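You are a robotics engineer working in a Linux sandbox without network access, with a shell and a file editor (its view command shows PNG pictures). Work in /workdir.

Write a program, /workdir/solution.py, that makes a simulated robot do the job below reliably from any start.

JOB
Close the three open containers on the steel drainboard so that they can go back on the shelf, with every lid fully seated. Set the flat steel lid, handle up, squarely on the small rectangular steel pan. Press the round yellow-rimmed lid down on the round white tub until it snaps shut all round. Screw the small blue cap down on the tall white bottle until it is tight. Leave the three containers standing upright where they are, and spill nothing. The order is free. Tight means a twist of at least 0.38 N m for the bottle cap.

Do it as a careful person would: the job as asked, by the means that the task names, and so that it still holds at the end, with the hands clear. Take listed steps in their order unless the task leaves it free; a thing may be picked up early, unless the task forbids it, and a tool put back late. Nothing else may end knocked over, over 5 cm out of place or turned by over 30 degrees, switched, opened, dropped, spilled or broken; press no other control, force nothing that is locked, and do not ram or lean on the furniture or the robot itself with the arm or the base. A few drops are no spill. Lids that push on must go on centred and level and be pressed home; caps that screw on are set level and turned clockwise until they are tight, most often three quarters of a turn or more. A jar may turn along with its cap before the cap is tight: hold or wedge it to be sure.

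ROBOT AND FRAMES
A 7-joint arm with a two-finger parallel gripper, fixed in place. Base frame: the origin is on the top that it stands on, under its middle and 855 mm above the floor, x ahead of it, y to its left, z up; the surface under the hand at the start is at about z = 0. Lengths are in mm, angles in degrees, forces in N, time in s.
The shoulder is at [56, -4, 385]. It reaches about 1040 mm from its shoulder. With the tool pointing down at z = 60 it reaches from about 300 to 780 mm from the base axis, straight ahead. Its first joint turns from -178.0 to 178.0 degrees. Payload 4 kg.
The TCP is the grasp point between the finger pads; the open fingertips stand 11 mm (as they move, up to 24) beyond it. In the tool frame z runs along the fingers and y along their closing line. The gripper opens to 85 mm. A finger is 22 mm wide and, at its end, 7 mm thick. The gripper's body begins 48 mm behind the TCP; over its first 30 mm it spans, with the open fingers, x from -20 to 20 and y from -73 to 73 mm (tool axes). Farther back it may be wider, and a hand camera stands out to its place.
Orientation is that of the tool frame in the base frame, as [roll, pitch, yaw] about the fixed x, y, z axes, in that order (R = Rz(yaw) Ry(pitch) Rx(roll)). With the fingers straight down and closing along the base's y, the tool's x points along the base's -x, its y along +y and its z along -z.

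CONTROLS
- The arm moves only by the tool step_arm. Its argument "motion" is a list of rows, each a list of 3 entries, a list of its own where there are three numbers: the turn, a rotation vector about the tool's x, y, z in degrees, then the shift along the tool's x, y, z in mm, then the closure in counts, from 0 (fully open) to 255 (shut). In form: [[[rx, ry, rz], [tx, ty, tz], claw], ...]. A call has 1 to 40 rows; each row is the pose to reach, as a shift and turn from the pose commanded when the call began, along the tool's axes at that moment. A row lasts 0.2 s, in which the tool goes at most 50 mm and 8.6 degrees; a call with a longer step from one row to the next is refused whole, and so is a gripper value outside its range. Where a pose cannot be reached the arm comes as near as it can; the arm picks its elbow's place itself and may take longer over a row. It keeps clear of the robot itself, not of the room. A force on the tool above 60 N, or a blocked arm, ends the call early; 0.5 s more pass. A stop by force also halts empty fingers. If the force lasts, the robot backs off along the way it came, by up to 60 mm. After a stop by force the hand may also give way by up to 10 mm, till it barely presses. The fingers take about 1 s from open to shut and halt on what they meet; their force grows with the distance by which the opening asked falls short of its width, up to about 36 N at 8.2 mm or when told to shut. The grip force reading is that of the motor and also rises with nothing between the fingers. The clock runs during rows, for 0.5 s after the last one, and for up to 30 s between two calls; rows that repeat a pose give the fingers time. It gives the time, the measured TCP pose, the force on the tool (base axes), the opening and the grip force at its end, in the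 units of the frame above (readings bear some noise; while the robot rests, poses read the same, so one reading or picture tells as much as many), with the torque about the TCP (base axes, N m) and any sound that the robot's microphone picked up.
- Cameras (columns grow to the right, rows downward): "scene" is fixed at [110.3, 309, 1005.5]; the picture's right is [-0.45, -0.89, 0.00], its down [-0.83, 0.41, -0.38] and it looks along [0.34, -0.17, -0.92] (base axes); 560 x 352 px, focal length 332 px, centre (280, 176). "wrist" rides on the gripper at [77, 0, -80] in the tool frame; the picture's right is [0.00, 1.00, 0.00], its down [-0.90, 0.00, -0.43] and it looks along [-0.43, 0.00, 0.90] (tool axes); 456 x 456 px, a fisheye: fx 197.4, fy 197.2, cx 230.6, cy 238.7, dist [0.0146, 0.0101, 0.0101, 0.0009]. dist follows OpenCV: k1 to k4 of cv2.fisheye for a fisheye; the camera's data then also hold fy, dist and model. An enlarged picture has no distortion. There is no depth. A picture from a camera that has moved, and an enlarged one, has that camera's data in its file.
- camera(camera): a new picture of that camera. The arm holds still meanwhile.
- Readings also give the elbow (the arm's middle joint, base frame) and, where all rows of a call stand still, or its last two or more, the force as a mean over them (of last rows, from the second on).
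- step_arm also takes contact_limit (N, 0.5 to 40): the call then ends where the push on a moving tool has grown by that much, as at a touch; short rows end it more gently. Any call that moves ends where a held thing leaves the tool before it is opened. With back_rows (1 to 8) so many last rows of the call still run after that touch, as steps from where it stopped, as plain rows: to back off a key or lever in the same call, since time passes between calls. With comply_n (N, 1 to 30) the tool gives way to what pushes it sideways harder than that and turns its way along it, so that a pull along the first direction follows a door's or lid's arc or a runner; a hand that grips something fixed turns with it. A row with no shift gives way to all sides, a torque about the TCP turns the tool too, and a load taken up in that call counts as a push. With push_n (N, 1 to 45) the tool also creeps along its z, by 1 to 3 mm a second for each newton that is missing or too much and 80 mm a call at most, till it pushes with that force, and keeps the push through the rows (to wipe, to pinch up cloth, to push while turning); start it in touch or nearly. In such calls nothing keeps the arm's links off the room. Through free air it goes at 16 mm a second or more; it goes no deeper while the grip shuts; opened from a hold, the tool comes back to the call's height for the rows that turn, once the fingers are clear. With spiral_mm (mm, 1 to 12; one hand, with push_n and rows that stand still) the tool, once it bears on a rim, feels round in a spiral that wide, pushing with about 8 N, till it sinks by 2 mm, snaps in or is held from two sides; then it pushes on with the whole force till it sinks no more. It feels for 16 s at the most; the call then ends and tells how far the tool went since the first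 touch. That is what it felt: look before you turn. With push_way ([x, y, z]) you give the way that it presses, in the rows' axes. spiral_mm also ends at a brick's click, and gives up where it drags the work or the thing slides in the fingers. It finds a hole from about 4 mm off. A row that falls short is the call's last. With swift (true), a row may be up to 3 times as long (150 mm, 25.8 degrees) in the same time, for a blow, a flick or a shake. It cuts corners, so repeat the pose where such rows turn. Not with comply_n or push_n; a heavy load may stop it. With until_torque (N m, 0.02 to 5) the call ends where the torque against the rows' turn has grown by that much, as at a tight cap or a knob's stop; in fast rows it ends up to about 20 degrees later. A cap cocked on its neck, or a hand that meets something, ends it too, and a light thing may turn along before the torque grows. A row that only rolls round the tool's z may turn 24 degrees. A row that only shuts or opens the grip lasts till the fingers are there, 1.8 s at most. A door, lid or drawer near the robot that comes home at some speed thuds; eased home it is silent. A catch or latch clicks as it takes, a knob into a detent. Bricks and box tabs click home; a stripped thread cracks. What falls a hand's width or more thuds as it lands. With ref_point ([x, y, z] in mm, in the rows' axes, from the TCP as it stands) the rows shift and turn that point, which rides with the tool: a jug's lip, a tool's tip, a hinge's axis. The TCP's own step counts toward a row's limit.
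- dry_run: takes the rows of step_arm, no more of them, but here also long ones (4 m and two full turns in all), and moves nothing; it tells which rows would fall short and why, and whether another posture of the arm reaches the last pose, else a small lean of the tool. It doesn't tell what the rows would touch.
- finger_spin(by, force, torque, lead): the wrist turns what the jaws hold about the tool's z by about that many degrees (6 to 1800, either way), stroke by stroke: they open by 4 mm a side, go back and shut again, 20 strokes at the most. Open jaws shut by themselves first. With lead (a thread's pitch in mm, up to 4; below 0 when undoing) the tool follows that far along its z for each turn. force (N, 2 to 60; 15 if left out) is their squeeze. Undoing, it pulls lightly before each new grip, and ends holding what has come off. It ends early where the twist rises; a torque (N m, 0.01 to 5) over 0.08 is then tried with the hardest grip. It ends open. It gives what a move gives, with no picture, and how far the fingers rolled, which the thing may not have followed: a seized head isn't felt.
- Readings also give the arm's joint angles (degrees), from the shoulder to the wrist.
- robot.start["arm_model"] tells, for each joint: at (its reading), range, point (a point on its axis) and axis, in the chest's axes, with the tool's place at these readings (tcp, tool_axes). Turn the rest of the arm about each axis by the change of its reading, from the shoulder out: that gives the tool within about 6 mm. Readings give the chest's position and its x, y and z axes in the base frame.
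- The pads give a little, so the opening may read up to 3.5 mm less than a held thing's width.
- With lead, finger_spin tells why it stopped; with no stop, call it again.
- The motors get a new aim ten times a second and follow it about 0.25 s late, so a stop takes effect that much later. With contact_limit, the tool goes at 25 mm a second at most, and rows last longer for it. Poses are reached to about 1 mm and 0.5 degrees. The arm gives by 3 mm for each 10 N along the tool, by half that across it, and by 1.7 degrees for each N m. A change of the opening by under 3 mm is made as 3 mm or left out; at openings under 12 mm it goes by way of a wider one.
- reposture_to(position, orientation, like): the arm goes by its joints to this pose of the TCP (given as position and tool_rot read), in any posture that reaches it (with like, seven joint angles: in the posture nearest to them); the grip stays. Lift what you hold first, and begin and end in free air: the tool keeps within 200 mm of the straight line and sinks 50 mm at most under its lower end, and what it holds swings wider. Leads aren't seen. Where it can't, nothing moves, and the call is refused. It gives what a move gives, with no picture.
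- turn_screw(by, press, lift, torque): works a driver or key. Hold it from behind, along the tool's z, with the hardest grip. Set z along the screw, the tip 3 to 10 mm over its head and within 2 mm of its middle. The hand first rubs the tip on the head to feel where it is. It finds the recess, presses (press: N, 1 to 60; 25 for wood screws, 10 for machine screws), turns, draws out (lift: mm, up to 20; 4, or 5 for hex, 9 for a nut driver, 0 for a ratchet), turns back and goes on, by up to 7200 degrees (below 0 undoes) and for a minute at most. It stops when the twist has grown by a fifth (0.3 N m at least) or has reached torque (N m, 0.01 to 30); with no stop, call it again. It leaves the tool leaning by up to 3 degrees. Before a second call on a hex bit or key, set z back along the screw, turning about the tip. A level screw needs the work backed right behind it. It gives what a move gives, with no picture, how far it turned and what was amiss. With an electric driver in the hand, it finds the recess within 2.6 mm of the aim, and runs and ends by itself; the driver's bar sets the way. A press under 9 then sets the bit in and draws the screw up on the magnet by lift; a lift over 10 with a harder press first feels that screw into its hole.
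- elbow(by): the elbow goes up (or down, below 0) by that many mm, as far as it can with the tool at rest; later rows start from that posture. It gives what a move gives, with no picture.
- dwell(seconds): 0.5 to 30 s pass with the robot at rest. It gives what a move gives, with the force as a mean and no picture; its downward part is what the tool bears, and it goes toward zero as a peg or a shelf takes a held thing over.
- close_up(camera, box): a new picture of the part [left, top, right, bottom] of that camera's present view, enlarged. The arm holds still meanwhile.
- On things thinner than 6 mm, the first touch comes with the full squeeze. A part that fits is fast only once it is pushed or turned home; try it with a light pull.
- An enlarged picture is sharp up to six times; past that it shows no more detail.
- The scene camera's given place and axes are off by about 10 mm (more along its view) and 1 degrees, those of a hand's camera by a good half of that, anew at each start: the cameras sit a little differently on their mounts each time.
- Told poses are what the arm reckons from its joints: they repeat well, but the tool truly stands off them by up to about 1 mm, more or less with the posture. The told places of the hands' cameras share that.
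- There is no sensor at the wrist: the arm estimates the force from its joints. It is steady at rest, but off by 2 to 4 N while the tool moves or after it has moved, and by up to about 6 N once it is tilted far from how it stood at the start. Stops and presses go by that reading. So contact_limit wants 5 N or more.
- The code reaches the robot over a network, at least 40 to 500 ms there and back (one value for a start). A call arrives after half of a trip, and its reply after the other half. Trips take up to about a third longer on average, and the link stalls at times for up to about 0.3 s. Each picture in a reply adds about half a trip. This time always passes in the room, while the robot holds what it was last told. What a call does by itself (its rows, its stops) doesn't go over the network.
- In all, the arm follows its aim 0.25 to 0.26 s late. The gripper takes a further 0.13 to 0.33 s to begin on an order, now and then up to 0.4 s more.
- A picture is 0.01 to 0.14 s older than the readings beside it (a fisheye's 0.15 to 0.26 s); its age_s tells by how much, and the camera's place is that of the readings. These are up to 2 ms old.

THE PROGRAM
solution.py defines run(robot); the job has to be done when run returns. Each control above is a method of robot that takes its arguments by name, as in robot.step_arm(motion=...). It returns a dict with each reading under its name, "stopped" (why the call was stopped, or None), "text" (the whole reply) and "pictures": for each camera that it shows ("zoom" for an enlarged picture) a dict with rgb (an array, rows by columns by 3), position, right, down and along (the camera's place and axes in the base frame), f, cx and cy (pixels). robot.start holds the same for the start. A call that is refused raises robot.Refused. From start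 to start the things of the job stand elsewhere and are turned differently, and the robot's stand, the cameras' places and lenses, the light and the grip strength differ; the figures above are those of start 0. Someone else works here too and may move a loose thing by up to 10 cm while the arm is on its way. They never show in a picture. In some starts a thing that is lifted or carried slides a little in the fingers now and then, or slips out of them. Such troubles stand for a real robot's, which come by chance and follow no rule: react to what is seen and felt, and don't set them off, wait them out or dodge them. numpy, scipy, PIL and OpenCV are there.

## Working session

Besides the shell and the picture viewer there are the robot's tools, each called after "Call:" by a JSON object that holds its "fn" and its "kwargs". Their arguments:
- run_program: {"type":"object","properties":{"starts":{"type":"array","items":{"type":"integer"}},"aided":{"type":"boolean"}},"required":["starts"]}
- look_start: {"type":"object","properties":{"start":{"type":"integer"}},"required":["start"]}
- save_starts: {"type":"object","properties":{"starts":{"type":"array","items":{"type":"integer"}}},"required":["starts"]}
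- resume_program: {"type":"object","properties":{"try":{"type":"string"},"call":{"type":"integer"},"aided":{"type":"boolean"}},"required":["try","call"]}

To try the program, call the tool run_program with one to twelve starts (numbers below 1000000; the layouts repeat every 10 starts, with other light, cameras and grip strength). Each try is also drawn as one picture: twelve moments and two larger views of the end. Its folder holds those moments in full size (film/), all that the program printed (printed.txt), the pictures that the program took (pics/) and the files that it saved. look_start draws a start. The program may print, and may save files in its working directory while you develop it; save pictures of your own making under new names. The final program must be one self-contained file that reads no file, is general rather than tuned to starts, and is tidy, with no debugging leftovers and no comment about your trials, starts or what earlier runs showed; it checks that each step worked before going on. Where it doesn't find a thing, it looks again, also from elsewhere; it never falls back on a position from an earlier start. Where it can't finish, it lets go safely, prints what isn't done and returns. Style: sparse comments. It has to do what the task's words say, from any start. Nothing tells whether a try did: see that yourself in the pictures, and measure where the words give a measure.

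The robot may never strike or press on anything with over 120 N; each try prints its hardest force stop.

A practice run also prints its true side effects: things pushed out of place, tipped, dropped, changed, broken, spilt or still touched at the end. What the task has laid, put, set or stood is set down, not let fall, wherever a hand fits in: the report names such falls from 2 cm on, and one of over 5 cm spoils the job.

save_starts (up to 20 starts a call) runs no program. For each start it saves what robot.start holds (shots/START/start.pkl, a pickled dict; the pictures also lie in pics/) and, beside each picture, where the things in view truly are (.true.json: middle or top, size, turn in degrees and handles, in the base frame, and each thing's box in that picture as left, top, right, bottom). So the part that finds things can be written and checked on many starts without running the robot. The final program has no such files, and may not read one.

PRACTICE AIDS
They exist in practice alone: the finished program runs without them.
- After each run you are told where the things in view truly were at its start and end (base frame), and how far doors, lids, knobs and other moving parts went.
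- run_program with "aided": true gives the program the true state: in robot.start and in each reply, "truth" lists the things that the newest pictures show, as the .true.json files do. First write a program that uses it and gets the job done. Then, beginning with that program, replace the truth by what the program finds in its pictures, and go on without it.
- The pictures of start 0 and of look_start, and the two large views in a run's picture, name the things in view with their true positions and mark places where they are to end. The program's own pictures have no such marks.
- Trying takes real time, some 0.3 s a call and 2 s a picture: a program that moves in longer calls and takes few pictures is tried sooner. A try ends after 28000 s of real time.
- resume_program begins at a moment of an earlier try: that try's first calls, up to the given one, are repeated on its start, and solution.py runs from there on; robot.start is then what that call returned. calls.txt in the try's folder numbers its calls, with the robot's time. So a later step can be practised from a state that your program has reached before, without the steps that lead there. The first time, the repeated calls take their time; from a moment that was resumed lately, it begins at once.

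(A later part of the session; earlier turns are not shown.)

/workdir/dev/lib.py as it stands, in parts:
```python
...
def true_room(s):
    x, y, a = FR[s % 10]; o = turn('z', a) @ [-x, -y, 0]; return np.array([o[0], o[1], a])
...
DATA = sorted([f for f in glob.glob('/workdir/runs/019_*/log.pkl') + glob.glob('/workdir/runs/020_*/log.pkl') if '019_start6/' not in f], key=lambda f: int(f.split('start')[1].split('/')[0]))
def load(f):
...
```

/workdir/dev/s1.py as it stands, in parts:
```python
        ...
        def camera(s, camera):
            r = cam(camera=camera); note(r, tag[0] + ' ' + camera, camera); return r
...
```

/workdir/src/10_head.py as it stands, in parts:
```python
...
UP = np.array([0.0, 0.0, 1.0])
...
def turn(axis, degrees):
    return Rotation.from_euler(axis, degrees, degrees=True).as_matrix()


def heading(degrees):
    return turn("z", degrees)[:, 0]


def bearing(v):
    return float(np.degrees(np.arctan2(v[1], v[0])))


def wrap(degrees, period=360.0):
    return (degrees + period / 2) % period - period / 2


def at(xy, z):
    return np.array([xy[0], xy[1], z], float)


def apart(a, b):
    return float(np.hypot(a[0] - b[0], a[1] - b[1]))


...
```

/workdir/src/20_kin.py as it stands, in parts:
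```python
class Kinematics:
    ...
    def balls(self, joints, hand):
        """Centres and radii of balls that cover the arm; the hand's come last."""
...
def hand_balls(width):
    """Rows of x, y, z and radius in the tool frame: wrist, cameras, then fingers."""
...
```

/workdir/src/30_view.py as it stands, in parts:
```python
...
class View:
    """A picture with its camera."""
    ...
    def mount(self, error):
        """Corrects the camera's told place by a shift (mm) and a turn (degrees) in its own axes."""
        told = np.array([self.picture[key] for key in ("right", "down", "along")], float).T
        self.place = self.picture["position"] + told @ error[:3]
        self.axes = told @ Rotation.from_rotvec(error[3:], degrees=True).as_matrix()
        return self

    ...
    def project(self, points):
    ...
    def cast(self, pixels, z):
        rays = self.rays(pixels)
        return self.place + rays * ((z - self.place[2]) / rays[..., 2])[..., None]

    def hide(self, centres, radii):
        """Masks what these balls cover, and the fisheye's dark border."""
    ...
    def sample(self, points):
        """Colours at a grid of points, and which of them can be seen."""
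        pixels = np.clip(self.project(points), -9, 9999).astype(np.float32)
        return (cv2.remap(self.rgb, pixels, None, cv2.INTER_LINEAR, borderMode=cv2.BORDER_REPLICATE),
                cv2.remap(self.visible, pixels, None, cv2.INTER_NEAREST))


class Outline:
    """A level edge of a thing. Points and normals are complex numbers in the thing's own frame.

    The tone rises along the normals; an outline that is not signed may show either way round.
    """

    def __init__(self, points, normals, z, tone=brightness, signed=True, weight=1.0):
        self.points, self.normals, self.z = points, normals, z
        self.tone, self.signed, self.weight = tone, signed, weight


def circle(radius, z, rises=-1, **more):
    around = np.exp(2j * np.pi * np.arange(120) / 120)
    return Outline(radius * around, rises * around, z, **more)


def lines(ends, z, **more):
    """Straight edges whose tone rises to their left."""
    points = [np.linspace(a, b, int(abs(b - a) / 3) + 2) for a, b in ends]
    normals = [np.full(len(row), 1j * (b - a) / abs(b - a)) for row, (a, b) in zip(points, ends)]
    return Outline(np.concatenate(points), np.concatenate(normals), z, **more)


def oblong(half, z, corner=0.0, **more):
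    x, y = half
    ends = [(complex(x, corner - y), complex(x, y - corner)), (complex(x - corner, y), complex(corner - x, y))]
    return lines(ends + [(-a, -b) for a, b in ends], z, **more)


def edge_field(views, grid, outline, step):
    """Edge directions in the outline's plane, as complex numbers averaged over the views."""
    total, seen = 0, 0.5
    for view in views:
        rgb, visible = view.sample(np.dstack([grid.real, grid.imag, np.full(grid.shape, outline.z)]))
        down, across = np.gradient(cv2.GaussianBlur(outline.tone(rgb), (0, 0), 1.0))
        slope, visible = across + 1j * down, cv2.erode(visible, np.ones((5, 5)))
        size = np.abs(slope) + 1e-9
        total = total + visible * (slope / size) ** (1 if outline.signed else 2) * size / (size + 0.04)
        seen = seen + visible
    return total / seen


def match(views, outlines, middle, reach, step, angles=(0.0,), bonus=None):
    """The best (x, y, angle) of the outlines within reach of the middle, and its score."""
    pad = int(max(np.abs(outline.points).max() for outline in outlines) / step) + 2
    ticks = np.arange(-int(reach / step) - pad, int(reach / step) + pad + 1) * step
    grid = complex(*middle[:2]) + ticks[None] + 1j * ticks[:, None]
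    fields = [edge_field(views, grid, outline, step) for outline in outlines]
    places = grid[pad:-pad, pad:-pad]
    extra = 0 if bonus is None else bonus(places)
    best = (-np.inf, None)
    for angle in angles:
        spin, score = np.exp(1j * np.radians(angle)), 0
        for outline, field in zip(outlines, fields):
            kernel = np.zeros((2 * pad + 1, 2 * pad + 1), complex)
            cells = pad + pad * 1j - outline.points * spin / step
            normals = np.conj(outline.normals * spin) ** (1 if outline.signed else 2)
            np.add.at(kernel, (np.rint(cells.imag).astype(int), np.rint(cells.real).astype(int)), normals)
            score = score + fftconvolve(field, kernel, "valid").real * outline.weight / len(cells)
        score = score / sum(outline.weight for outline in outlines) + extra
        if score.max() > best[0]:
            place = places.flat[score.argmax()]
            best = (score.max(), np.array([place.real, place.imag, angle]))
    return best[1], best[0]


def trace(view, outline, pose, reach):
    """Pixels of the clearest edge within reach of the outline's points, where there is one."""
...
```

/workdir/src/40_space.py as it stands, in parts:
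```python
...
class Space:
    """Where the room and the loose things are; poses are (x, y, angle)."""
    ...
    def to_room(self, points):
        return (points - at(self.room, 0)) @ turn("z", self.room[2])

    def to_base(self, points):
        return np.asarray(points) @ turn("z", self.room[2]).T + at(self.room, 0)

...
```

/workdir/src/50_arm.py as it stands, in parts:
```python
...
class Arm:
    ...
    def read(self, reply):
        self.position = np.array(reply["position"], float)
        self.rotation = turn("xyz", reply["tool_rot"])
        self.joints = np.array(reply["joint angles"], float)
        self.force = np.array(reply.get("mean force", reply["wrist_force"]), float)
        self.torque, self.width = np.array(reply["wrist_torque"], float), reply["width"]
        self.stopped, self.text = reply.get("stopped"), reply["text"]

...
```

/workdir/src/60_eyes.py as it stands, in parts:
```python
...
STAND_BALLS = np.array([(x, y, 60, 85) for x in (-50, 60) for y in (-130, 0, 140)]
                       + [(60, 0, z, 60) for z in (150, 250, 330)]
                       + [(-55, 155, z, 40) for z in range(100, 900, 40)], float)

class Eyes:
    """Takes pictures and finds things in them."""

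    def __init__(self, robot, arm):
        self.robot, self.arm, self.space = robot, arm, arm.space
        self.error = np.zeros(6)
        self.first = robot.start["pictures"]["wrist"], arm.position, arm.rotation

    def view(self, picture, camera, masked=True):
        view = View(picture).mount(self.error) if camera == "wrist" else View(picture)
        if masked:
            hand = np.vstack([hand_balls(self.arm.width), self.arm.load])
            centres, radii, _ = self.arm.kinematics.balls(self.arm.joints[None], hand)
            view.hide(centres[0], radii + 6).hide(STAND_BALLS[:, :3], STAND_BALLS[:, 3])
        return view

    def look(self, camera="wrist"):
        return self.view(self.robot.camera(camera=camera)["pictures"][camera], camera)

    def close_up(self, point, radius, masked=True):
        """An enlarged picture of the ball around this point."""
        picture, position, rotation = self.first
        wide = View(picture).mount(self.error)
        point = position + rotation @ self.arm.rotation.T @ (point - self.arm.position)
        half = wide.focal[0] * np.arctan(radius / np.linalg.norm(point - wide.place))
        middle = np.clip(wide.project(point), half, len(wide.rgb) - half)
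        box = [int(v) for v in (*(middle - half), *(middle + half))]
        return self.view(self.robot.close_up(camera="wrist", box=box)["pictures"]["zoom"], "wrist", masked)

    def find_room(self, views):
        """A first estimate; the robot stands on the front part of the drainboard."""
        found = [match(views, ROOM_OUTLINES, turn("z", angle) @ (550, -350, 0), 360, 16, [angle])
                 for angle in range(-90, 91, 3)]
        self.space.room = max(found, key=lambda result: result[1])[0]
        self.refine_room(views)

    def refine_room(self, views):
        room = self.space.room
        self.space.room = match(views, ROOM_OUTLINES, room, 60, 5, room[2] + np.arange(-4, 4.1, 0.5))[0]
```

```bash
cd /workdir; cat > dev/c1.py <<'E'
exec(open('dev/lib.py').read())
cal = {}; E = [[], []]
for f in DATA:
    s, L, view, eyes = load(f); eyes.error = np.zeros(6)
    line = f'{s}'
    for mode in (1, 0):
        V = []
        for k in range(5):
            e = L[f'cal{k} zoom']; pic = dict(e['pic'])
            if mode: pic['position'] = e['position'] + e['rotation'] @ (77.2, 0, -78.9)
            V.append(View(pic))
        tr = L['cal4 zoom']['truth']['lid']
        OO = [circle(58.2, 9.5, -1, tone=yellowness), circle(48.2, 9.5, 1, tone=yellowness)]
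        px = []
        for v in V:
            p, sc = match([v], OO, tr, 40, 2); px.append([trace(v, O, p, 5) for O in OO])
        def res(x):
            r = [np.linalg.norm(v.mount(x[:6]).cast(p, 9.5)[:, :2] - x[6:8], axis=1) - R for v, pp in zip(V, px) for p, R in zip(pp, (58.2, 48.2))]
            return np.r_[np.concatenate(r) / 10, x[:3] / 6 * .3, x[3:6] / .6 * .3]
        r = least_squares(res, np.r_[np.zeros(6), tr[:2]], loss='soft_l1', f_scale=.1)
        line += f' | {r.x[:6]} {r.x[6:8] - tr[:2]} rms {(r.fun[:-6].std() * 10).round(2)}'
        E[mode].append([*(r.x[6:8] - tr[:2]), r.fun[:-6].std() * 10])
    cal[s] = r.x[:6]; print(line)
print([np.sqrt((np.array(e) ** 2).mean(0)) for e in E])
pickle.dump(cal, open('dev/cal.pkl', 'wb'))
E
python dev/c1.py
```

```text
0 | [-3.99  2.22 -7.85 -0.04  0.21  0.09] [-0.31  0.  ] rms 0.16 | [-4.    2.39 -8.26 -0.01  0.2   0.07] [-0.05 -1.47] rms 0.14
1 | [-3.05  1.73  7.85  0.32 -0.13 -0.09] [ 0.31 -0.43] rms 0.29 | [-2.82  1.17  7.6   0.25 -0.19 -0.07] [-0.26  0.64] rms 0.25
2 | [ -4.83  -3.62 -11.18  -0.27  -0.75  -0.05] [0.12 0.21] rms 0.2 | [ -4.49  -3.92 -11.35  -0.25  -0.81  -0.05] [-0.83 -0.11] rms 0.2
3 | [  6.02   3.92 -11.29  -0.56   0.23   0.22] [-0.96  0.  ] rms 0.28 | [  6.48   3.71 -11.27  -0.57   0.16   0.17] [-0.86  1.07] rms 0.29
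4 | [ 0.42  1.35 -4.1  -0.06  0.13  0.09] [-0.53 -0.13] rms 0.17 | [ 0.4   0.92 -4.62 -0.11  0.11  0.08] [ 0.82 -0.34] rms 0.15
5 | [ 6.32 -0.86  4.47  0.25 -0.6  -0.08] [-0.69 -0.22] rms 0.16 | [ 6.19 -1.1   4.37  0.25 -0.56 -0.11] [0.34 0.13] rms 0.14
7 | [-4.52 -0.6   0.84 -0.36 -0.13 -0.08] [-0.87 -0.17] rms 0.15 | [-4.46 -0.39  0.71 -0.29 -0.11 -0.1 ] [-2.23 -0.41] rms 0.16
8 | [ -4.09   4.99 -14.74   0.24   0.37   0.12] [-1.17  0.03] rms 0.24 | [ -4.     5.12 -14.89   0.3    0.38   0.12] [-2.34  0.79] rms 0.23
9 | [ 1.76  7.53 -9.44 -0.11  0.2   0.06] [-0.06 -0.24] rms 0.15 | [ 2.07  7.62 -9.83 -0.11  0.15  0.05] [-0.33  1.13] rms 0.15
10 | [ 2.82 -3.2  -2.8  -0.08  0.04  0.04] [0.71 0.12] rms 0.25 | [ 2.99 -3.21 -2.73 -0.02  0.01  0.02] [0.48 1.18] rms 0.19
11 | [-0.18 -3.44  9.07  0.08  0.12  0.08] [-0.21 -0.44] rms 0.18 | [-0.89 -3.73  8.72  0.02  0.25  0.13] [-1.14 -1.4 ] rms 0.2
12 | [-7.6   1.21 -1.48 -0.63 -0.2  -0.16] [-0.47 -1.08] rms 0.31 | [-7.63  0.76 -1.54 -0.67 -0.23 -0.12] [ 0.36 -1.51] rms 0.35
13 | [ 6.36  6.08 -6.8   0.35  0.25  0.12] [ 0.24 -0.18] rms 0.16 | [ 6.71  5.7  -6.99  0.34  0.19  0.13] [ 1.42 -0.27] rms 0.16
14 | [2.63 1.64 5.32 0.04 0.41 0.13] [ 0.71 -0.08] rms 0.16 | [3.23 1.56 4.94 0.05 0.3  0.1 ] [ 1.98 -0.65] rms 0.16
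15 | [ 1.84  2.91 -8.44 -0.45 -0.07 -0.11] [ 0.13 -0.56] rms 0.28 | [ 2.4   2.59 -8.73 -0.46 -0.15 -0.15] [-0.93 -1.47] rms 0.26
16 | [-5.18 -3.28 -3.51  0.02  0.06  0.01] [-0.23  0.49] rms 0.2 | [-4.89 -3.49 -3.84  0.01  0.02  0.02] [-0.62 -0.91] rms 0.21
17 | [ 1.47  0.44  1.31  0.35 -0.29 -0.12] [0.21 0.19] rms 0.2 | [ 1.66  0.03  1.41  0.35 -0.38 -0.08] [-0.43  1.  ] rms 0.15
18 | [-3.58 -0.32 -8.24 -0.79 -0.33 -0.09] [0.46 0.11] rms 0.2 | [-3.81 -0.39 -8.41 -0.75 -0.29 -0.11] [ 0.37 -1.08] rms 0.18
19 | [-0.4  -4.96 -7.51 -0.16 -0.5  -0.12] [ 0.69 -0.09] rms 0.21 | [-0.53 -5.12 -7.68 -0.14 -0.45 -0.17] [0.98 1.31] rms 0.15
21 | [ 1.96 -6.53 -3.53 -0.07  0.35  0.13] [ 1.06 -0.01] rms 0.28 | [ 2.17 -6.54 -3.96 -0.05  0.31  0.11] [0.26 1.37] rms 0.28
28 | [ 0.62  6.08 -9.8  -0.31 -0.28 -0.08] [-0.02 -0.47] rms 0.21 | [  0.98   5.52 -10.26  -0.39  -0.31  -0.11] [-1.45 -0.12] rms 0.22
29 | [0.42 6.97 9.93 0.21 0.1  0.08] [ 0.43 -0.54] rms 0.22 | [ 0.32  6.86 10.1   0.24  0.12  0.05] [-0.67 -0.78] rms 0.12
36 | [  1.03   1.69 -11.24  -0.35  -0.49  -0.3 ] [ 1.09 -0.4 ] rms 0.32 | [  0.91   0.79 -11.45  -0.44  -0.52  -0.21] [1.69 0.47] rms 0.25
[array([1.11, 0.97, 0.21]), array([0.61, 0.37, 0.22])]
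```

```bash
cd /workdir; python - <<'E'
s = open('src/60_eyes.py').read()
a = s.index('class Eyes:'); b = s.index('    def find_room')
s = s[:a] + '''class Eyes:
    """Takes pictures and finds things in them."""

    def __init__(self, robot, arm):
        self.robot, self.arm, self.space = robot, arm, arm.space
        self.error = np.zeros(6)
        self.lens = robot.start["pictures"]["wrist"]
        self.offset = (self.lens["position"] - arm.position) @ arm.rotation
        self.axes = {key: self.lens[key] @ arm.rotation for key in ("right", "down", "along")}

    def on_hand(self, picture):
        """The picture as seen from where the hand is now."""
        pose = {key: self.arm.rotation @ axis for key, axis in self.axes.items()}
        pose["position"] = self.arm.position + self.arm.rotation @ self.offset
        return View({**picture, **pose}).mount(self.error)

    def view(self, picture, camera, masked=True):
        view = self.on_hand(picture) if camera == "wrist" else View(picture)
        if masked:
            hand = np.vstack([hand_balls(self.arm.width), self.arm.load])
            centres, radii, _ = self.arm.kinematics.balls(self.arm.joints[None], hand)
            view.hide(centres[0], radii + 6).hide(STAND_BALLS[:, :3], STAND_BALLS[:, 3])
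        return view

    def look(self, camera="wrist"):
        reply = self.robot.camera(camera=camera)
        self.arm.read(reply)
        return self.view(reply["pictures"][camera], camera)

    def close_up(self, point, radius, masked=True):
        """An enlarged picture of the ball around this point."""
        wide = self.on_hand(self.lens)
        half = wide.focal[0] * np.arctan(radius / np.linalg.norm(point - wide.place))
        middle = np.clip(wide.project(point), half, len(wide.rgb) - half)
        reply = self.robot.close_up(camera="wrist", box=[int(v) for v in (*(middle - half), *(middle + half))])
        self.arm.read(reply)
        return self.view(reply["pictures"]["zoom"], "wrist", masked)

''' + s[b:]
open('src/60_eyes.py', 'w').write(s)
s = open('dev/c1.py').read()
s = s.replace("for mode in (1, 0):", "for mode in (1,):").replace("V.append(View(pic))", "V.append(view(f'cal{k} zoom', False))").replace("print([np.sqrt((np.array(e) ** 2).mean(0)) for e in E])", "print(np.sqrt((np.array(E[1]) ** 2).mean(0)))").replace("; print(line)", "")
open('dev/c1.py', 'w').write(s)
E
python dev/c1.py; python - <<'E'
import pickle
d = pickle.load(open('/workdir/runs/019_start0/log.pkl','rb')); print(d['start'].keys())
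E
cat > dev/d1.py <<'E'
exec(open('dev/lib.py').read())
O = dict(
 lid=([circle(58.2, 9.5, -1, tone=yellowness), circle(48.2, 9.5, 1, tone=yellowness)], (0,)),
 cap=([circle(22.5, 12, tone=blueness)], (0,)),
 tub=([circle(55, 107, weight=2), circle(52, 70), circle(49, 30)], (0,)),
 bottle=([circle(20, 238), circle(40, 170), circle(40, 110), circle(40, 50)], (0,)),
 pan=([oblong((88, 81), 65, 18, signed=False), oblong((75, 68), 65, 18, signed=False)], np.arange(0, 180, 6)),
 plate=([oblong((87, 80), 3.5, signed=False), lines([(-30 + 4j, 30 + 4j), (-30 - 4j, 30 - 4j)], 30, signed=False, weight=.5)], np.arange(0, 180, 6)))
for f in DATA:
    s, L, view, eyes = load(f)
    if len(sys.argv) > 1: eyes.error = np.zeros(6)
    V = [view(f'survey{k} wrist') for k in range(6)]
    sp = Space(); sp.room = true_room(s); mid = sp.to_base((-290, 360, 0)); line = f'{s:2d}'
    for n, (o, ang) in O.items():
        tr = L['survey5 wrist']['truth'][n]
        if tr is None: tr = L['cap zoom']['truth'][n]
        def on(p):
            r = sp.to_room(np.dstack([p.real, p.imag, 0 * p.real])); return -1. * ((r[..., 0] > 20) | (r[..., 1] < 0) | (r[..., 1] > 700) | (r[..., 0] < -680))
        p, sc = match(V, o, mid, 480, 4, ang, on)
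        p2, sc2 = match(V, o, mid, 480, 4, ang, lambda q: on(q) - (np.abs(q - complex(*tr[:2])) < 30))
        line += f' | {n} {apart(p, tr):3.0f} ' + (f'{wrap(p[2] - tr[2], 180):3.0f} ' if len(ang) > 1 else '') + f'{sc:.2f} {sc2:.2f}'
    print(line, flush=True)
E
(python dev/d1.py > /tmp/a.txt &  python dev/d1.py raw > /tmp/b.txt; wait); cat /tmp/a.txt; echo; cat /tmp/b.txt
```

```text
[0.49 0.32 0.23]
dict_keys(['stopped', 'text', 'time', 'position', 'tool_rot', 'wrist_force', 'wrist_torque', 'width', 'grasp_force', 'joint angles', 'elbow', 'chest position', 'chest axes', 'truth', 'arm_model'])
 0 | lid   2 0.69 0.11 | cap   2 0.80 0.32 | tub   4 0.35 0.20 | bottle 206 0.28 0.28 | pan   4   1 0.48 0.22 | plate   6   3 0.32 0.31
 1 | lid   2 0.62 0.10 | cap   2 0.69 0.29 | tub   7 0.38 0.25 | bottle   4 0.24 0.19 | pan   2   1 0.48 0.27 | plate   2   0 0.34 0.25
 2 | lid   2 0.70 0.10 | cap   2 0.79 0.30 | tub   3 0.40 0.18 | bottle 164 0.25 0.25 | pan   3   0 0.53 0.25 | plate   2  -1 0.35 0.29
 3 | lid   4 0.65 0.10 | cap   2 0.79 0.30 | tub   2 0.34 0.23 | bottle   6 0.29 0.20 | pan   1  -2 0.52 0.24 | plate   4   0 0.38 0.27
 4 | lid   2 0.68 0.10 | cap   2 0.78 0.29 | tub   4 0.36 0.25 | bottle 166 0.26 0.26 | pan   3   3 0.53 0.26 | plate   7   3 0.33 0.27
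 5 | lid   2 0.71 0.10 | cap   2 0.80 0.35 | tub   5 0.46 0.24 | bottle   8 0.23 0.20 | pan   3  -2 0.52 0.28 | plate   7   0 0.35 0.27
 7 | lid   2 0.66 0.09 | cap   2 0.79 0.35 | tub   3 0.42 0.22 | bottle   8 0.25 0.24 | pan   3  -1 0.50 0.27 | plate 331  -2 0.32 0.32
 8 | lid   4 0.62 0.10 | cap   2 0.77 0.30 | tub   4 0.45 0.24 | bottle   9 0.28 0.22 | pan   5   2 0.47 0.25 | plate   4   2 0.34 0.28
 9 | lid   2 0.69 0.12 | cap   1 0.78 0.30 | tub   3 0.37 0.24 | bottle   4 0.28 0.22 | pan   1  -2 0.54 0.27 | plate   1   3 0.32 0.23
10 | lid   2 0.66 0.11 | cap   2 0.78 0.35 | tub   1 0.36 0.19 | bottle 211 0.23 0.23 | pan   7   1 0.46 0.25 | plate   3   3 0.33 0.29
11 | lid   2 0.60 0.10 | cap   2 0.68 0.29 | tub   3 0.39 0.24 | bottle   4 0.23 0.21 | pan   4   1 0.48 0.27 | plate   4   0 0.41 0.27
12 | lid   4 0.67 0.10 | cap   2 0.79 0.29 | tub   4 0.41 0.18 | bottle 165 0.22 0.22 | pan   6   0 0.51 0.26 | plate   2  -1 0.35 0.27
13 | lid   4 0.60 0.09 | cap   2 0.78 0.27 | tub   2 0.36 0.22 | bottle   4 0.30 0.21 | pan   1  -2 0.51 0.24 | plate   3   0 0.42 0.30
14 | lid   2 0.66 0.10 | cap   4 0.79 0.25 | tub   4 0.37 0.22 | bottle 166 0.24 0.24 | pan   5   3 0.51 0.28 | plate  11  -3 0.36 0.27
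15 | lid   2 0.69 0.11 | cap   2 0.78 0.34 | tub   5 0.42 0.23 | bottle   4 0.21 0.18 | pan   3  -2 0.51 0.25 | plate   2   0 0.30 0.26
16 | lid   2 0.68 0.09 | cap   2 0.79 0.31 | tub   5 0.37 0.24 | bottle  10 0.28 0.22 | pan   5  -1 0.50 0.31 | plate   7   0 0.36 0.27
17 | lid   2 0.66 0.09 | cap   2 0.78 0.34 | tub   3 0.40 0.20 | bottle   8 0.26 0.23 | pan   3  -1 0.48 0.26 | plate 335  -2 0.30 0.30
18 | lid   1 0.65 0.10 | cap   2 0.77 0.30 | tub   4 0.46 0.23 | bottle   4 0.24 0.20 | pan   5   2 0.48 0.25 | plate   7   2 0.34 0.28
19 | lid   2 0.69 0.11 | cap   1 0.78 0.30 | tub   4 0.43 0.21 | bottle   3 0.26 0.20 | pan   1  -2 0.55 0.26 | plate   1   3 0.35 0.23
21 | lid   2 0.65 0.10 | cap   2 0.69 0.30 | tub   4 0.40 0.21 | bottle   8 0.22 0.21 | pan   2   1 0.51 0.25 | plate   6   0 0.33 0.26
28 | lid   1 0.63 0.09 | cap   2 0.76 0.33 | tub   4 0.45 0.23 | bottle   9 0.22 0.21 | pan   5   2 0.45 0.25 | plate   2   2 0.33 0.27
29 | lid   2 0.69 0.12 | cap   4 0.78 0.28 | tub   3 0.41 0.22 | bottle 206 0.24 0.24 | pan   7  -2 0.53 0.26 | plate   7   3 0.32 0.24
36 | lid   2 0.68 0.10 | cap   2 0.78 0.27 | tub   5 0.38 0.21 | bottle   7 0.28 0.22 | pan   2  -1 0.52 0.30 | plate   6   0 0.39 0.25

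 0 | lid   4 0.67 0.10 | cap   2 0.79 0.35 | tub   3 0.35 0.20 | bottle  18 0.22 0.21 | pan   8   1 0.44 0.24 | plate 301  87 0.32 0.32
 1 | lid   6 0.51 0.09 | cap   7 0.67 0.29 | tub   8 0.31 0.26 | bottle  16 0.20 0.20 | pan   8   1 0.42 0.26 | plate  11   0 0.32 0.24
 2 | lid  14 0.33 0.08 | cap   8 0.66 0.28 | tub  10 0.36 0.21 | bottle 406 0.23 0.23 | pan   6 -90 0.40 0.25 | plate   7   5 0.27 0.24
 3 | lid   2 0.35 0.07 | cap  10 0.73 0.25 | tub   9 0.27 0.21 | bottle   9 0.31 0.19 | pan  23  -2 0.36 0.31 | plate  14  -6 0.26 0.24
 4 | lid   2 0.66 0.09 | cap   2 0.78 0.31 | tub   2 0.36 0.22 | bottle 166 0.25 0.25 | pan   7   3 0.50 0.26 | plate   4   3 0.32 0.26
 5 | lid   2 0.60 0.10 | cap   2 0.77 0.34 | tub   3 0.41 0.25 | bottle  15 0.22 0.21 | pan   8  -2 0.47 0.27 | plate   7   0 0.34 0.28
 7 | lid   5 0.49 0.09 | cap   6 0.76 0.33 | tub  11 0.38 0.21 | bottle  17 0.25 0.23 | pan  11  -1 0.43 0.27 | plate 327  -2 0.33 0.33
 8 | lid   3 0.59 0.09 | cap   2 0.72 0.30 | tub   8 0.37 0.21 | bottle   8 0.25 0.22 | pan  12   2 0.38 0.26 | plate 575 -52 0.26 0.26
 9 | lid   4 0.46 0.10 | cap   7 0.73 0.23 | tub   9 0.30 0.21 | bottle 209 0.26 0.26 | pan  10   4 0.40 0.29 | plate   8   3 0.27 0.23
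10 | lid   6 0.55 0.11 | cap   2 0.77 0.35 | tub   5 0.35 0.21 | bottle 211 0.24 0.24 | pan   4   1 0.45 0.22 | plate   1   3 0.32 0.29
11 | lid   4 0.46 0.10 | cap   2 0.70 0.31 | tub   1 0.34 0.24 | bottle  12 0.21 0.20 | pan  11   1 0.42 0.25 | plate   7   0 0.40 0.26
12 | lid  10 0.31 0.10 | cap   7 0.69 0.26 | tub   7 0.32 0.20 | bottle 524 0.21 0.21 | pan   6 -90 0.42 0.26 | plate   7  -1 0.28 0.23
13 | lid   5 0.38 0.08 | cap   7 0.74 0.28 | tub   4 0.29 0.21 | bottle   9 0.28 0.20 | pan  11  -2 0.44 0.27 | plate  10   0 0.33 0.25
14 | lid   7 0.33 0.09 | cap   2 0.74 0.25 | tub   2 0.32 0.20 | bottle 164 0.23 0.23 | pan   9  -3 0.46 0.29 | plate   9  -3 0.34 0.28
15 | lid   4 0.46 0.11 | cap   8 0.74 0.30 | tub  10 0.35 0.22 | bottle  15 0.20 0.19 | pan   9  -2 0.39 0.31 | plate 270  -6 0.26 0.26
16 | lid   4 0.57 0.09 | cap   4 0.76 0.30 | tub   7 0.38 0.24 | bottle  11 0.27 0.22 | pan   5  -1 0.46 0.30 | plate   9   0 0.35 0.26
17 | lid   2 0.68 0.10 | cap   4 0.77 0.32 | tub   3 0.37 0.21 | bottle  17 0.25 0.22 | pan   6  -1 0.45 0.25 | plate 339  -2 0.31 0.31
18 | lid   7 0.46 0.09 | cap   4 0.73 0.28 | tub  10 0.38 0.21 | bottle   8 0.24 0.19 | pan  14   2 0.39 0.27 | plate   6   2 0.30 0.27
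19 | lid   8 0.45 0.10 | cap   4 0.72 0.29 | tub   8 0.33 0.22 | bottle  12 0.24 0.21 | pan   3  -2 0.48 0.24 | plate   6  -3 0.26 0.23
21 | lid   7 0.39 0.09 | cap   2 0.65 0.25 | tub   6 0.31 0.20 | bottle 150 0.22 0.22 | pan   4   1 0.44 0.26 | plate   2   0 0.29 0.23
28 | lid   5 0.38 0.08 | cap   5 0.69 0.28 | tub  13 0.37 0.22 | bottle   6 0.23 0.21 | pan  16   2 0.37 0.28 | plate   4   2 0.25 0.24
29 | lid  11 0.33 0.08 | cap   8 0.70 0.23 | tub   6 0.31 0.18 | bottle   7 0.24 0.24 | pan   6   4 0.45 0.28 | plate  12   3 0.29 0.22
36 | lid   4 0.61 0.09 | cap   2 0.76 0.28 | tub   1 0.36 0.20 | bottle  11 0.28 0.20 | pan   6  -1 0.43 0.26 | plate   7   0 0.35 0.24
```

```bash
cd /workdir; cat > dev/d2.py <<'E'
exec(open('dev/lib.py').read())
ims = []
for i, tag, n in [(8, 'cal1 wrist', 'bottle'), (8, 'cal2 wrist', 'bottle'), (3, 'survey1 wrist', 'bottle'), (6, 'survey2 wrist', 'bottle'), (0, 'cap wrist', 'tub'), (2, 'cal1 wrist', 'tub'), (4, 'cap wrist', 'tub')]:
    s, L, view, eyes = load(DATA[i]); v = view(tag, False); c = at(L[tag]['truth'][n], 0)
    d = heading(bearing(c - v.place) + 90)
    U, Z = np.meshgrid(np.arange(-70, 70, .5), np.arange(260, -20, -.5))
    im, _ = v.sample(c + U[..., None] * d + Z[..., None] * UP)
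    for z in range(0, 260, 20):
        for u in (-60, -40, -20, 0, 20, 40, 60): cv2.circle(im, (int((u + 70) * 2), int((260 - z) * 2)), 2 if z % 100 == 0 else 1, (255, 0, 0), -1)
    ims.append(im)
top = np.hstack(ims)
rows = []
for n, z in (('pan', 65), ('plate', 3.5)):
  for part in (DATA[:7], DATA[7:14]):
    ims = []
    for f in part:
        s, L, view, eyes = load(f); v = view(n + ' zoom', False); t = L[n + ' zoom']['truth'][n]
        X, Y = np.meshgrid(np.linspace(-105, 105, 280), np.linspace(105, -105, 280))
        im, _ = v.sample(np.dstack([X, Y, np.full(X.shape, z)]) @ turn('z', t[2]).T + at(t, 0)); ims.append(255 * (im / 255) ** .7)
    rows.append(np.hstack(ims))
Image.fromarray(np.uint8(np.vstack([top] + rows))).save('/tmp/m.png')
E
python dev/d2.py
```

```text
(no output)
```

View /tmp/m.png

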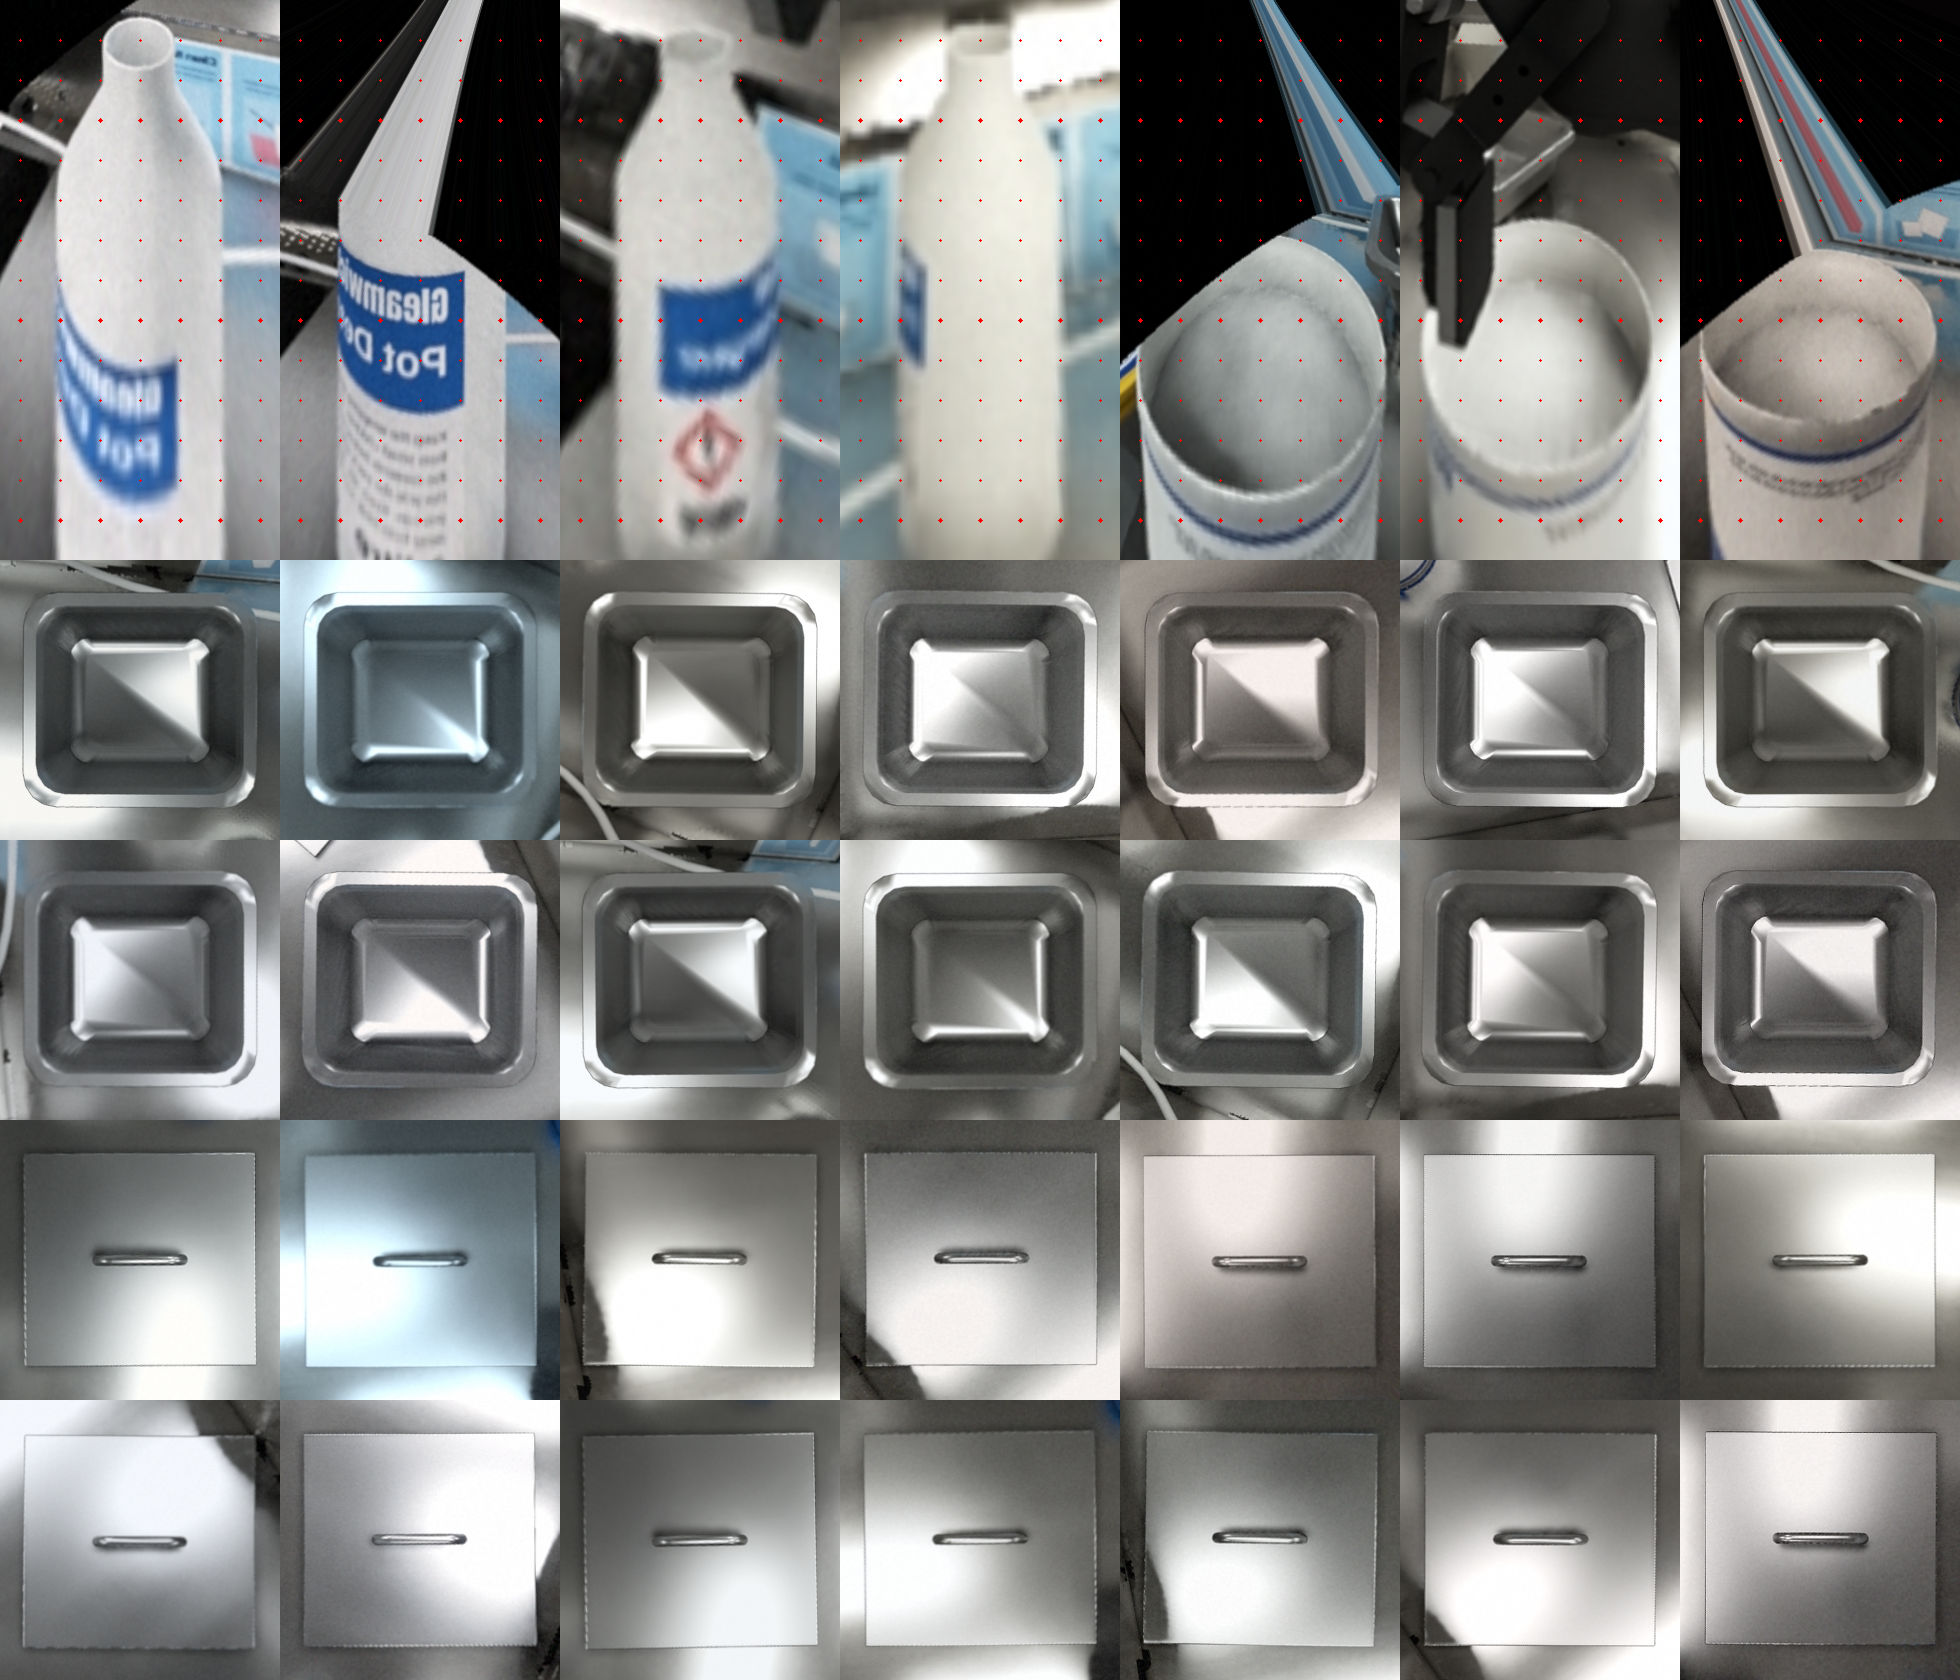

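```bash
cd /workdir; python - <<'E'
s = open('src/30_view.py').read()
s = s.replace('''    The tone rises along the normals; an outline that is not signed may show either way round.
    """

    def __init__(self, points, normals, z, tone=brightness, signed=True, weight=1.0):
        self.points, self.normals, self.z = points, normals, z
        self.tone, self.signed, self.weight = tone, signed, weight
''', '''    The tone rises along the normals; an outline that is not signed may show either way round.
    A section is a cut through a pale body, which shows where all views are pale.
    """

    def __init__(self, points, normals, z, tone=brightness, signed=True, section=False, weight=1.0):
        self.points, self.normals, self.z = points, normals, z
        self.tone, self.signed, self.section, self.weight = tone, signed, section, weight
''')
a = s.index('def edge_field'); b = s.index('def match')
s = s[:a] + '''def edge_field(views, grid, outline):
    """Edge directions in the outline's plane, as complex numbers averaged over the views."""
    points = np.dstack([grid.real, grid.imag, np.full(grid.shape, outline.z)])
    layers = [(outline.tone(rgb), visible) for rgb, visible in (view.sample(points) for view in views)]
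    if outline.section:
        darkest = np.min([np.where(visible > 0, tone, 9) for tone, visible in layers], 0)
        layers = [(darkest, np.float32(sum(visible for _, visible in layers) >= min(2, len(views))))]
    total, seen = 0, 0.5
    for tone, visible in layers:
        down, across = np.gradient(cv2.GaussianBlur(tone, (0, 0), 1.0))
        slope, visible = across + 1j * down, cv2.erode(visible, np.ones((5, 5)))
        size = np.abs(slope) + 1e-9
        total = total + visible * (slope / size) ** (1 if outline.signed else 2) * size / (size + 0.04)
        seen = seen + visible
    return total / seen


''' + s[b:]
s = s.replace("edge_field(views, grid, outline, step)", "edge_field(views, grid, outline)")
open('src/30_view.py', 'w').write(s)
E
cat > dev/d1.py <<'E'
exec(open('dev/lib.py').read())
def white(rgb): return np.log(rgb.min(-1) + 12)
O = dict(
 tub=([circle(55, 107, weight=2), circle(55, 100, section=True), circle(55, 120, section=True)], (0,)),
 bottle=([circle(17, 225, section=True), circle(29, 200, section=True), circle(40, 170, section=True), circle(40, 140), circle(40, 60)], (0,)),
 pan=([oblong((88, 81), 65, 18, signed=False), oblong((77.5, 70.5), 65, 14, rises=1)], np.arange(0, 180, 6)),
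 plate=([oblong((87, 80), 3.5), lines([(-30 + 5j, 30 + 5j), (30 - 5j, -30 - 5j)], 28, weight=.5)], np.arange(0, 180, 6)))
for f in DATA:
    s, L, view, eyes = load(f)
    if len(sys.argv) > 1: eyes.error = np.zeros(6)
    V = [view(f'survey{k} wrist') for k in range(6)]
    sp = Space(); sp.room = true_room(s); mid = sp.to_base((-290, 360, 0)); line = f'{s:2d}'
    for n, (o, ang) in O.items():
        tr = L['survey5 wrist']['truth'][n]
        def on(p):
            r = sp.to_room(np.dstack([p.real, p.imag, 0 * p.real])); return -1. * ((r[..., 0] > 20) | (r[..., 1] < 0) | (r[..., 1] > 700) | (r[..., 0] < -680))
        p, sc = match(V, o, mid, 480, 4, ang, on)
        p2, sc2 = match(V, o, mid, 480, 4, ang, lambda q: on(q) - (np.abs(q - complex(*tr[:2])) < 50))
        line += f' | {n} {apart(p, tr):3.0f} ' + (f'{wrap(p[2] - tr[2], 180):3.0f} ' if len(ang) > 1 else '') + f'{sc:.2f} {sc2:.2f}'
    print(line, flush=True)
E
python - <<'E'
s = open('/workdir/src/30_view.py').read()
s = s.replace('''def oblong(half, z, corner=0.0, **more):
    x, y = half
    ends = [(complex(x, corner - y), complex(x, y - corner)), (complex(x - corner, y), complex(corner - x, y))]
    return lines(ends + [(-a, -b) for a, b in ends], z, **more)''', '''def oblong(half, z, corner=0.0, rises=-1, **more):
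    x, y = half
    ends = [(complex(x, corner - y), complex(x, y - corner)), (complex(x - corner, y), complex(corner - x, y))]
    return lines([(sign * a, sign * b)[::-rises] for a, b in ends for sign in (1, -1)], z, **more)''')
open('/workdir/src/30_view.py', 'w').write(s)
E
(python dev/d1.py > /tmp/a.txt &  python dev/d1.py raw > /tmp/b.txt; wait); cat /tmp/a.txt; echo; cat /tmp/b.txt
```

```text
 0 | tub   4 0.45 0.21 | bottle  13 0.30 0.26 | pan   4   1 0.43 0.23 | plate   1   3 0.38 0.23
 1 | tub   3 0.40 0.21 | bottle  13 0.26 0.25 | pan   4   1 0.34 0.27 | plate   5   0 0.41 0.23
 2 | tub   4 0.50 0.21 | bottle   7 0.32 0.26 | pan   3   0 0.41 0.22 | plate   7  -1 0.39 0.21
 3 | tub   2 0.48 0.22 | bottle   8 0.36 0.24 | pan   5  -2 0.40 0.22 | plate   3   0 0.46 0.24
 4 | tub   4 0.48 0.21 | bottle  12 0.26 0.24 | pan   3  -3 0.44 0.22 | plate   2   3 0.40 0.22
 5 | tub   5 0.51 0.20 | bottle   8 0.31 0.23 | pan   5  -2 0.41 0.23 | plate   4   0 0.42 0.21
 7 | tub   3 0.47 0.23 | bottle  11 0.36 0.18 | pan   4  -1 0.41 0.23 | plate   3  -2 0.41 0.21
 8 | tub   4 0.53 0.23 | bottle  12 0.34 0.26 | pan   5   2 0.41 0.21 | plate   4   2 0.41 0.23
 9 | tub   3 0.49 0.25 | bottle   4 0.38 0.27 | pan   5  -2 0.48 0.21 | plate   1   3 0.41 0.23
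10 | tub   4 0.46 0.20 | bottle  14 0.31 0.29 | pan   4   1 0.39 0.23 | plate   3   3 0.35 0.25
11 | tub   3 0.38 0.21 | bottle   1 0.26 0.22 | pan   4   1 0.35 0.24 | plate   2   0 0.47 0.23
12 | tub   4 0.50 0.22 | bottle   7 0.32 0.25 | pan   6   0 0.41 0.22 | plate   7  -1 0.40 0.21
13 | tub   2 0.48 0.21 | bottle  12 0.34 0.23 | pan   1  -2 0.40 0.21 | plate   3   0 0.48 0.24
14 | tub   2 0.50 0.19 | bottle   8 0.31 0.26 | pan   3  -3 0.42 0.22 | plate   4   3 0.38 0.22
15 | tub   1 0.48 0.20 | bottle   3 0.30 0.22 | pan   5  -2 0.42 0.24 | plate   2   0 0.36 0.21
16 | tub   4 0.45 0.25 | bottle  10 0.36 0.23 | pan   5  -1 0.39 0.25 | plate   4   0 0.40 0.21
17 | tub   3 0.44 0.22 | bottle   3 0.32 0.19 | pan   4  -1 0.39 0.22 | plate   3  -2 0.41 0.22
18 | tub   2 0.52 0.21 | bottle  13 0.33 0.19 | pan   5   2 0.40 0.22 | plate   2   2 0.39 0.25
19 | tub   1 0.46 0.22 | bottle   4 0.38 0.19 | pan   5  -2 0.44 0.22 | plate   1   3 0.36 0.22
21 | tub   4 0.41 0.19 | bottle 178 0.21 0.21 | pan   6   1 0.39 0.27 | plate   2   0 0.41 0.24
28 | tub   4 0.52 0.25 | bottle  12 0.31 0.20 | pan   5   2 0.41 0.24 | plate   2   2 0.39 0.25
29 | tub   3 0.47 0.23 | bottle   4 0.35 0.21 | pan   7  -2 0.42 0.22 | plate   5   3 0.34 0.22
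36 | tub   4 0.47 0.23 | bottle  10 0.34 0.20 | pan   2  -1 0.44 0.22 | plate   1   0 0.42 0.24

 0 | tub   4 0.42 0.21 | bottle   9 0.27 0.26 | pan   8   1 0.32 0.23 | plate   6   3 0.33 0.24
 1 | tub   4 0.33 0.19 | bottle 148 0.25 0.25 | pan   6   1 0.37 0.25 | plate  11   0 0.36 0.23
 2 | tub   9 0.36 0.20 | bottle  12 0.29 0.27 | pan 581  66 0.22 0.22 | plate  12  -1 0.31 0.21
 3 | tub   2 0.37 0.22 | bottle   6 0.34 0.26 | pan 515   4 0.22 0.22 | plate  10   0 0.32 0.22
 4 | tub   2 0.48 0.21 | bottle  12 0.26 0.25 | pan   7  -3 0.37 0.23 | plate   2   3 0.38 0.22
 5 | tub   3 0.48 0.20 | bottle   4 0.29 0.25 | pan   1  -2 0.43 0.25 | plate   4   0 0.37 0.22
 7 | tub  11 0.42 0.23 | bottle  17 0.33 0.20 | pan  12  -1 0.33 0.21 | plate   9  -2 0.37 0.20
 8 | tub   4 0.43 0.21 | bottle   9 0.32 0.25 | pan  24 -88 0.26 0.22 | plate  12  -4 0.28 0.24
 9 | tub   6 0.39 0.25 | bottle   1 0.39 0.21 | pan  22  88 0.24 0.20 | plate   3  -3 0.31 0.21
10 | tub   1 0.44 0.20 | bottle   9 0.30 0.28 | pan   4   1 0.38 0.24 | plate   1   3 0.35 0.25
11 | tub   1 0.34 0.20 | bottle  21 0.25 0.22 | pan   2   1 0.36 0.23 | plate   5   0 0.47 0.24
12 | tub  11 0.37 0.22 | bottle  13 0.26 0.24 | pan  12  -6 0.23 0.21 | plate   7  -1 0.34 0.18
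13 | tub   6 0.40 0.21 | bottle  13 0.35 0.26 | pan  11  -2 0.26 0.22 | plate  10   0 0.35 0.21
14 | tub   4 0.47 0.20 | bottle  10 0.28 0.24 | pan   8   3 0.30 0.21 | plate   6   3 0.40 0.19
15 | tub   7 0.40 0.19 | bottle   3 0.32 0.22 | pan  28 -86 0.23 0.22 | plate   6   0 0.28 0.17
16 | tub   5 0.43 0.26 | bottle   7 0.34 0.25 | pan   2  -1 0.34 0.24 | plate   6   0 0.41 0.25
17 | tub   3 0.41 0.22 | bottle   5 0.31 0.17 | pan   3  -1 0.42 0.22 | plate   7  -2 0.40 0.23
18 | tub  10 0.44 0.23 | bottle  10 0.31 0.20 | pan  14   2 0.26 0.21 | plate   7   2 0.36 0.24
19 | tub  10 0.41 0.23 | bottle  11 0.35 0.19 | pan   3  -2 0.43 0.21 | plate  10   3 0.35 0.23
21 | tub   9 0.34 0.20 | bottle 177 0.21 0.21 | pan   4   1 0.33 0.24 | plate   6   0 0.36 0.23
28 | tub  12 0.40 0.23 | bottle   4 0.31 0.19 | pan 551   8 0.25 0.25 | plate   4   2 0.31 0.23
29 | tub   8 0.37 0.22 | bottle  12 0.36 0.19 | pan  12  88 0.26 0.20 | plate  12   3 0.29 0.19
36 | tub   3 0.39 0.26 | bottle  11 0.32 0.20 | pan  13  89 0.27 0.22 | plate   7   0 0.36 0.24
```

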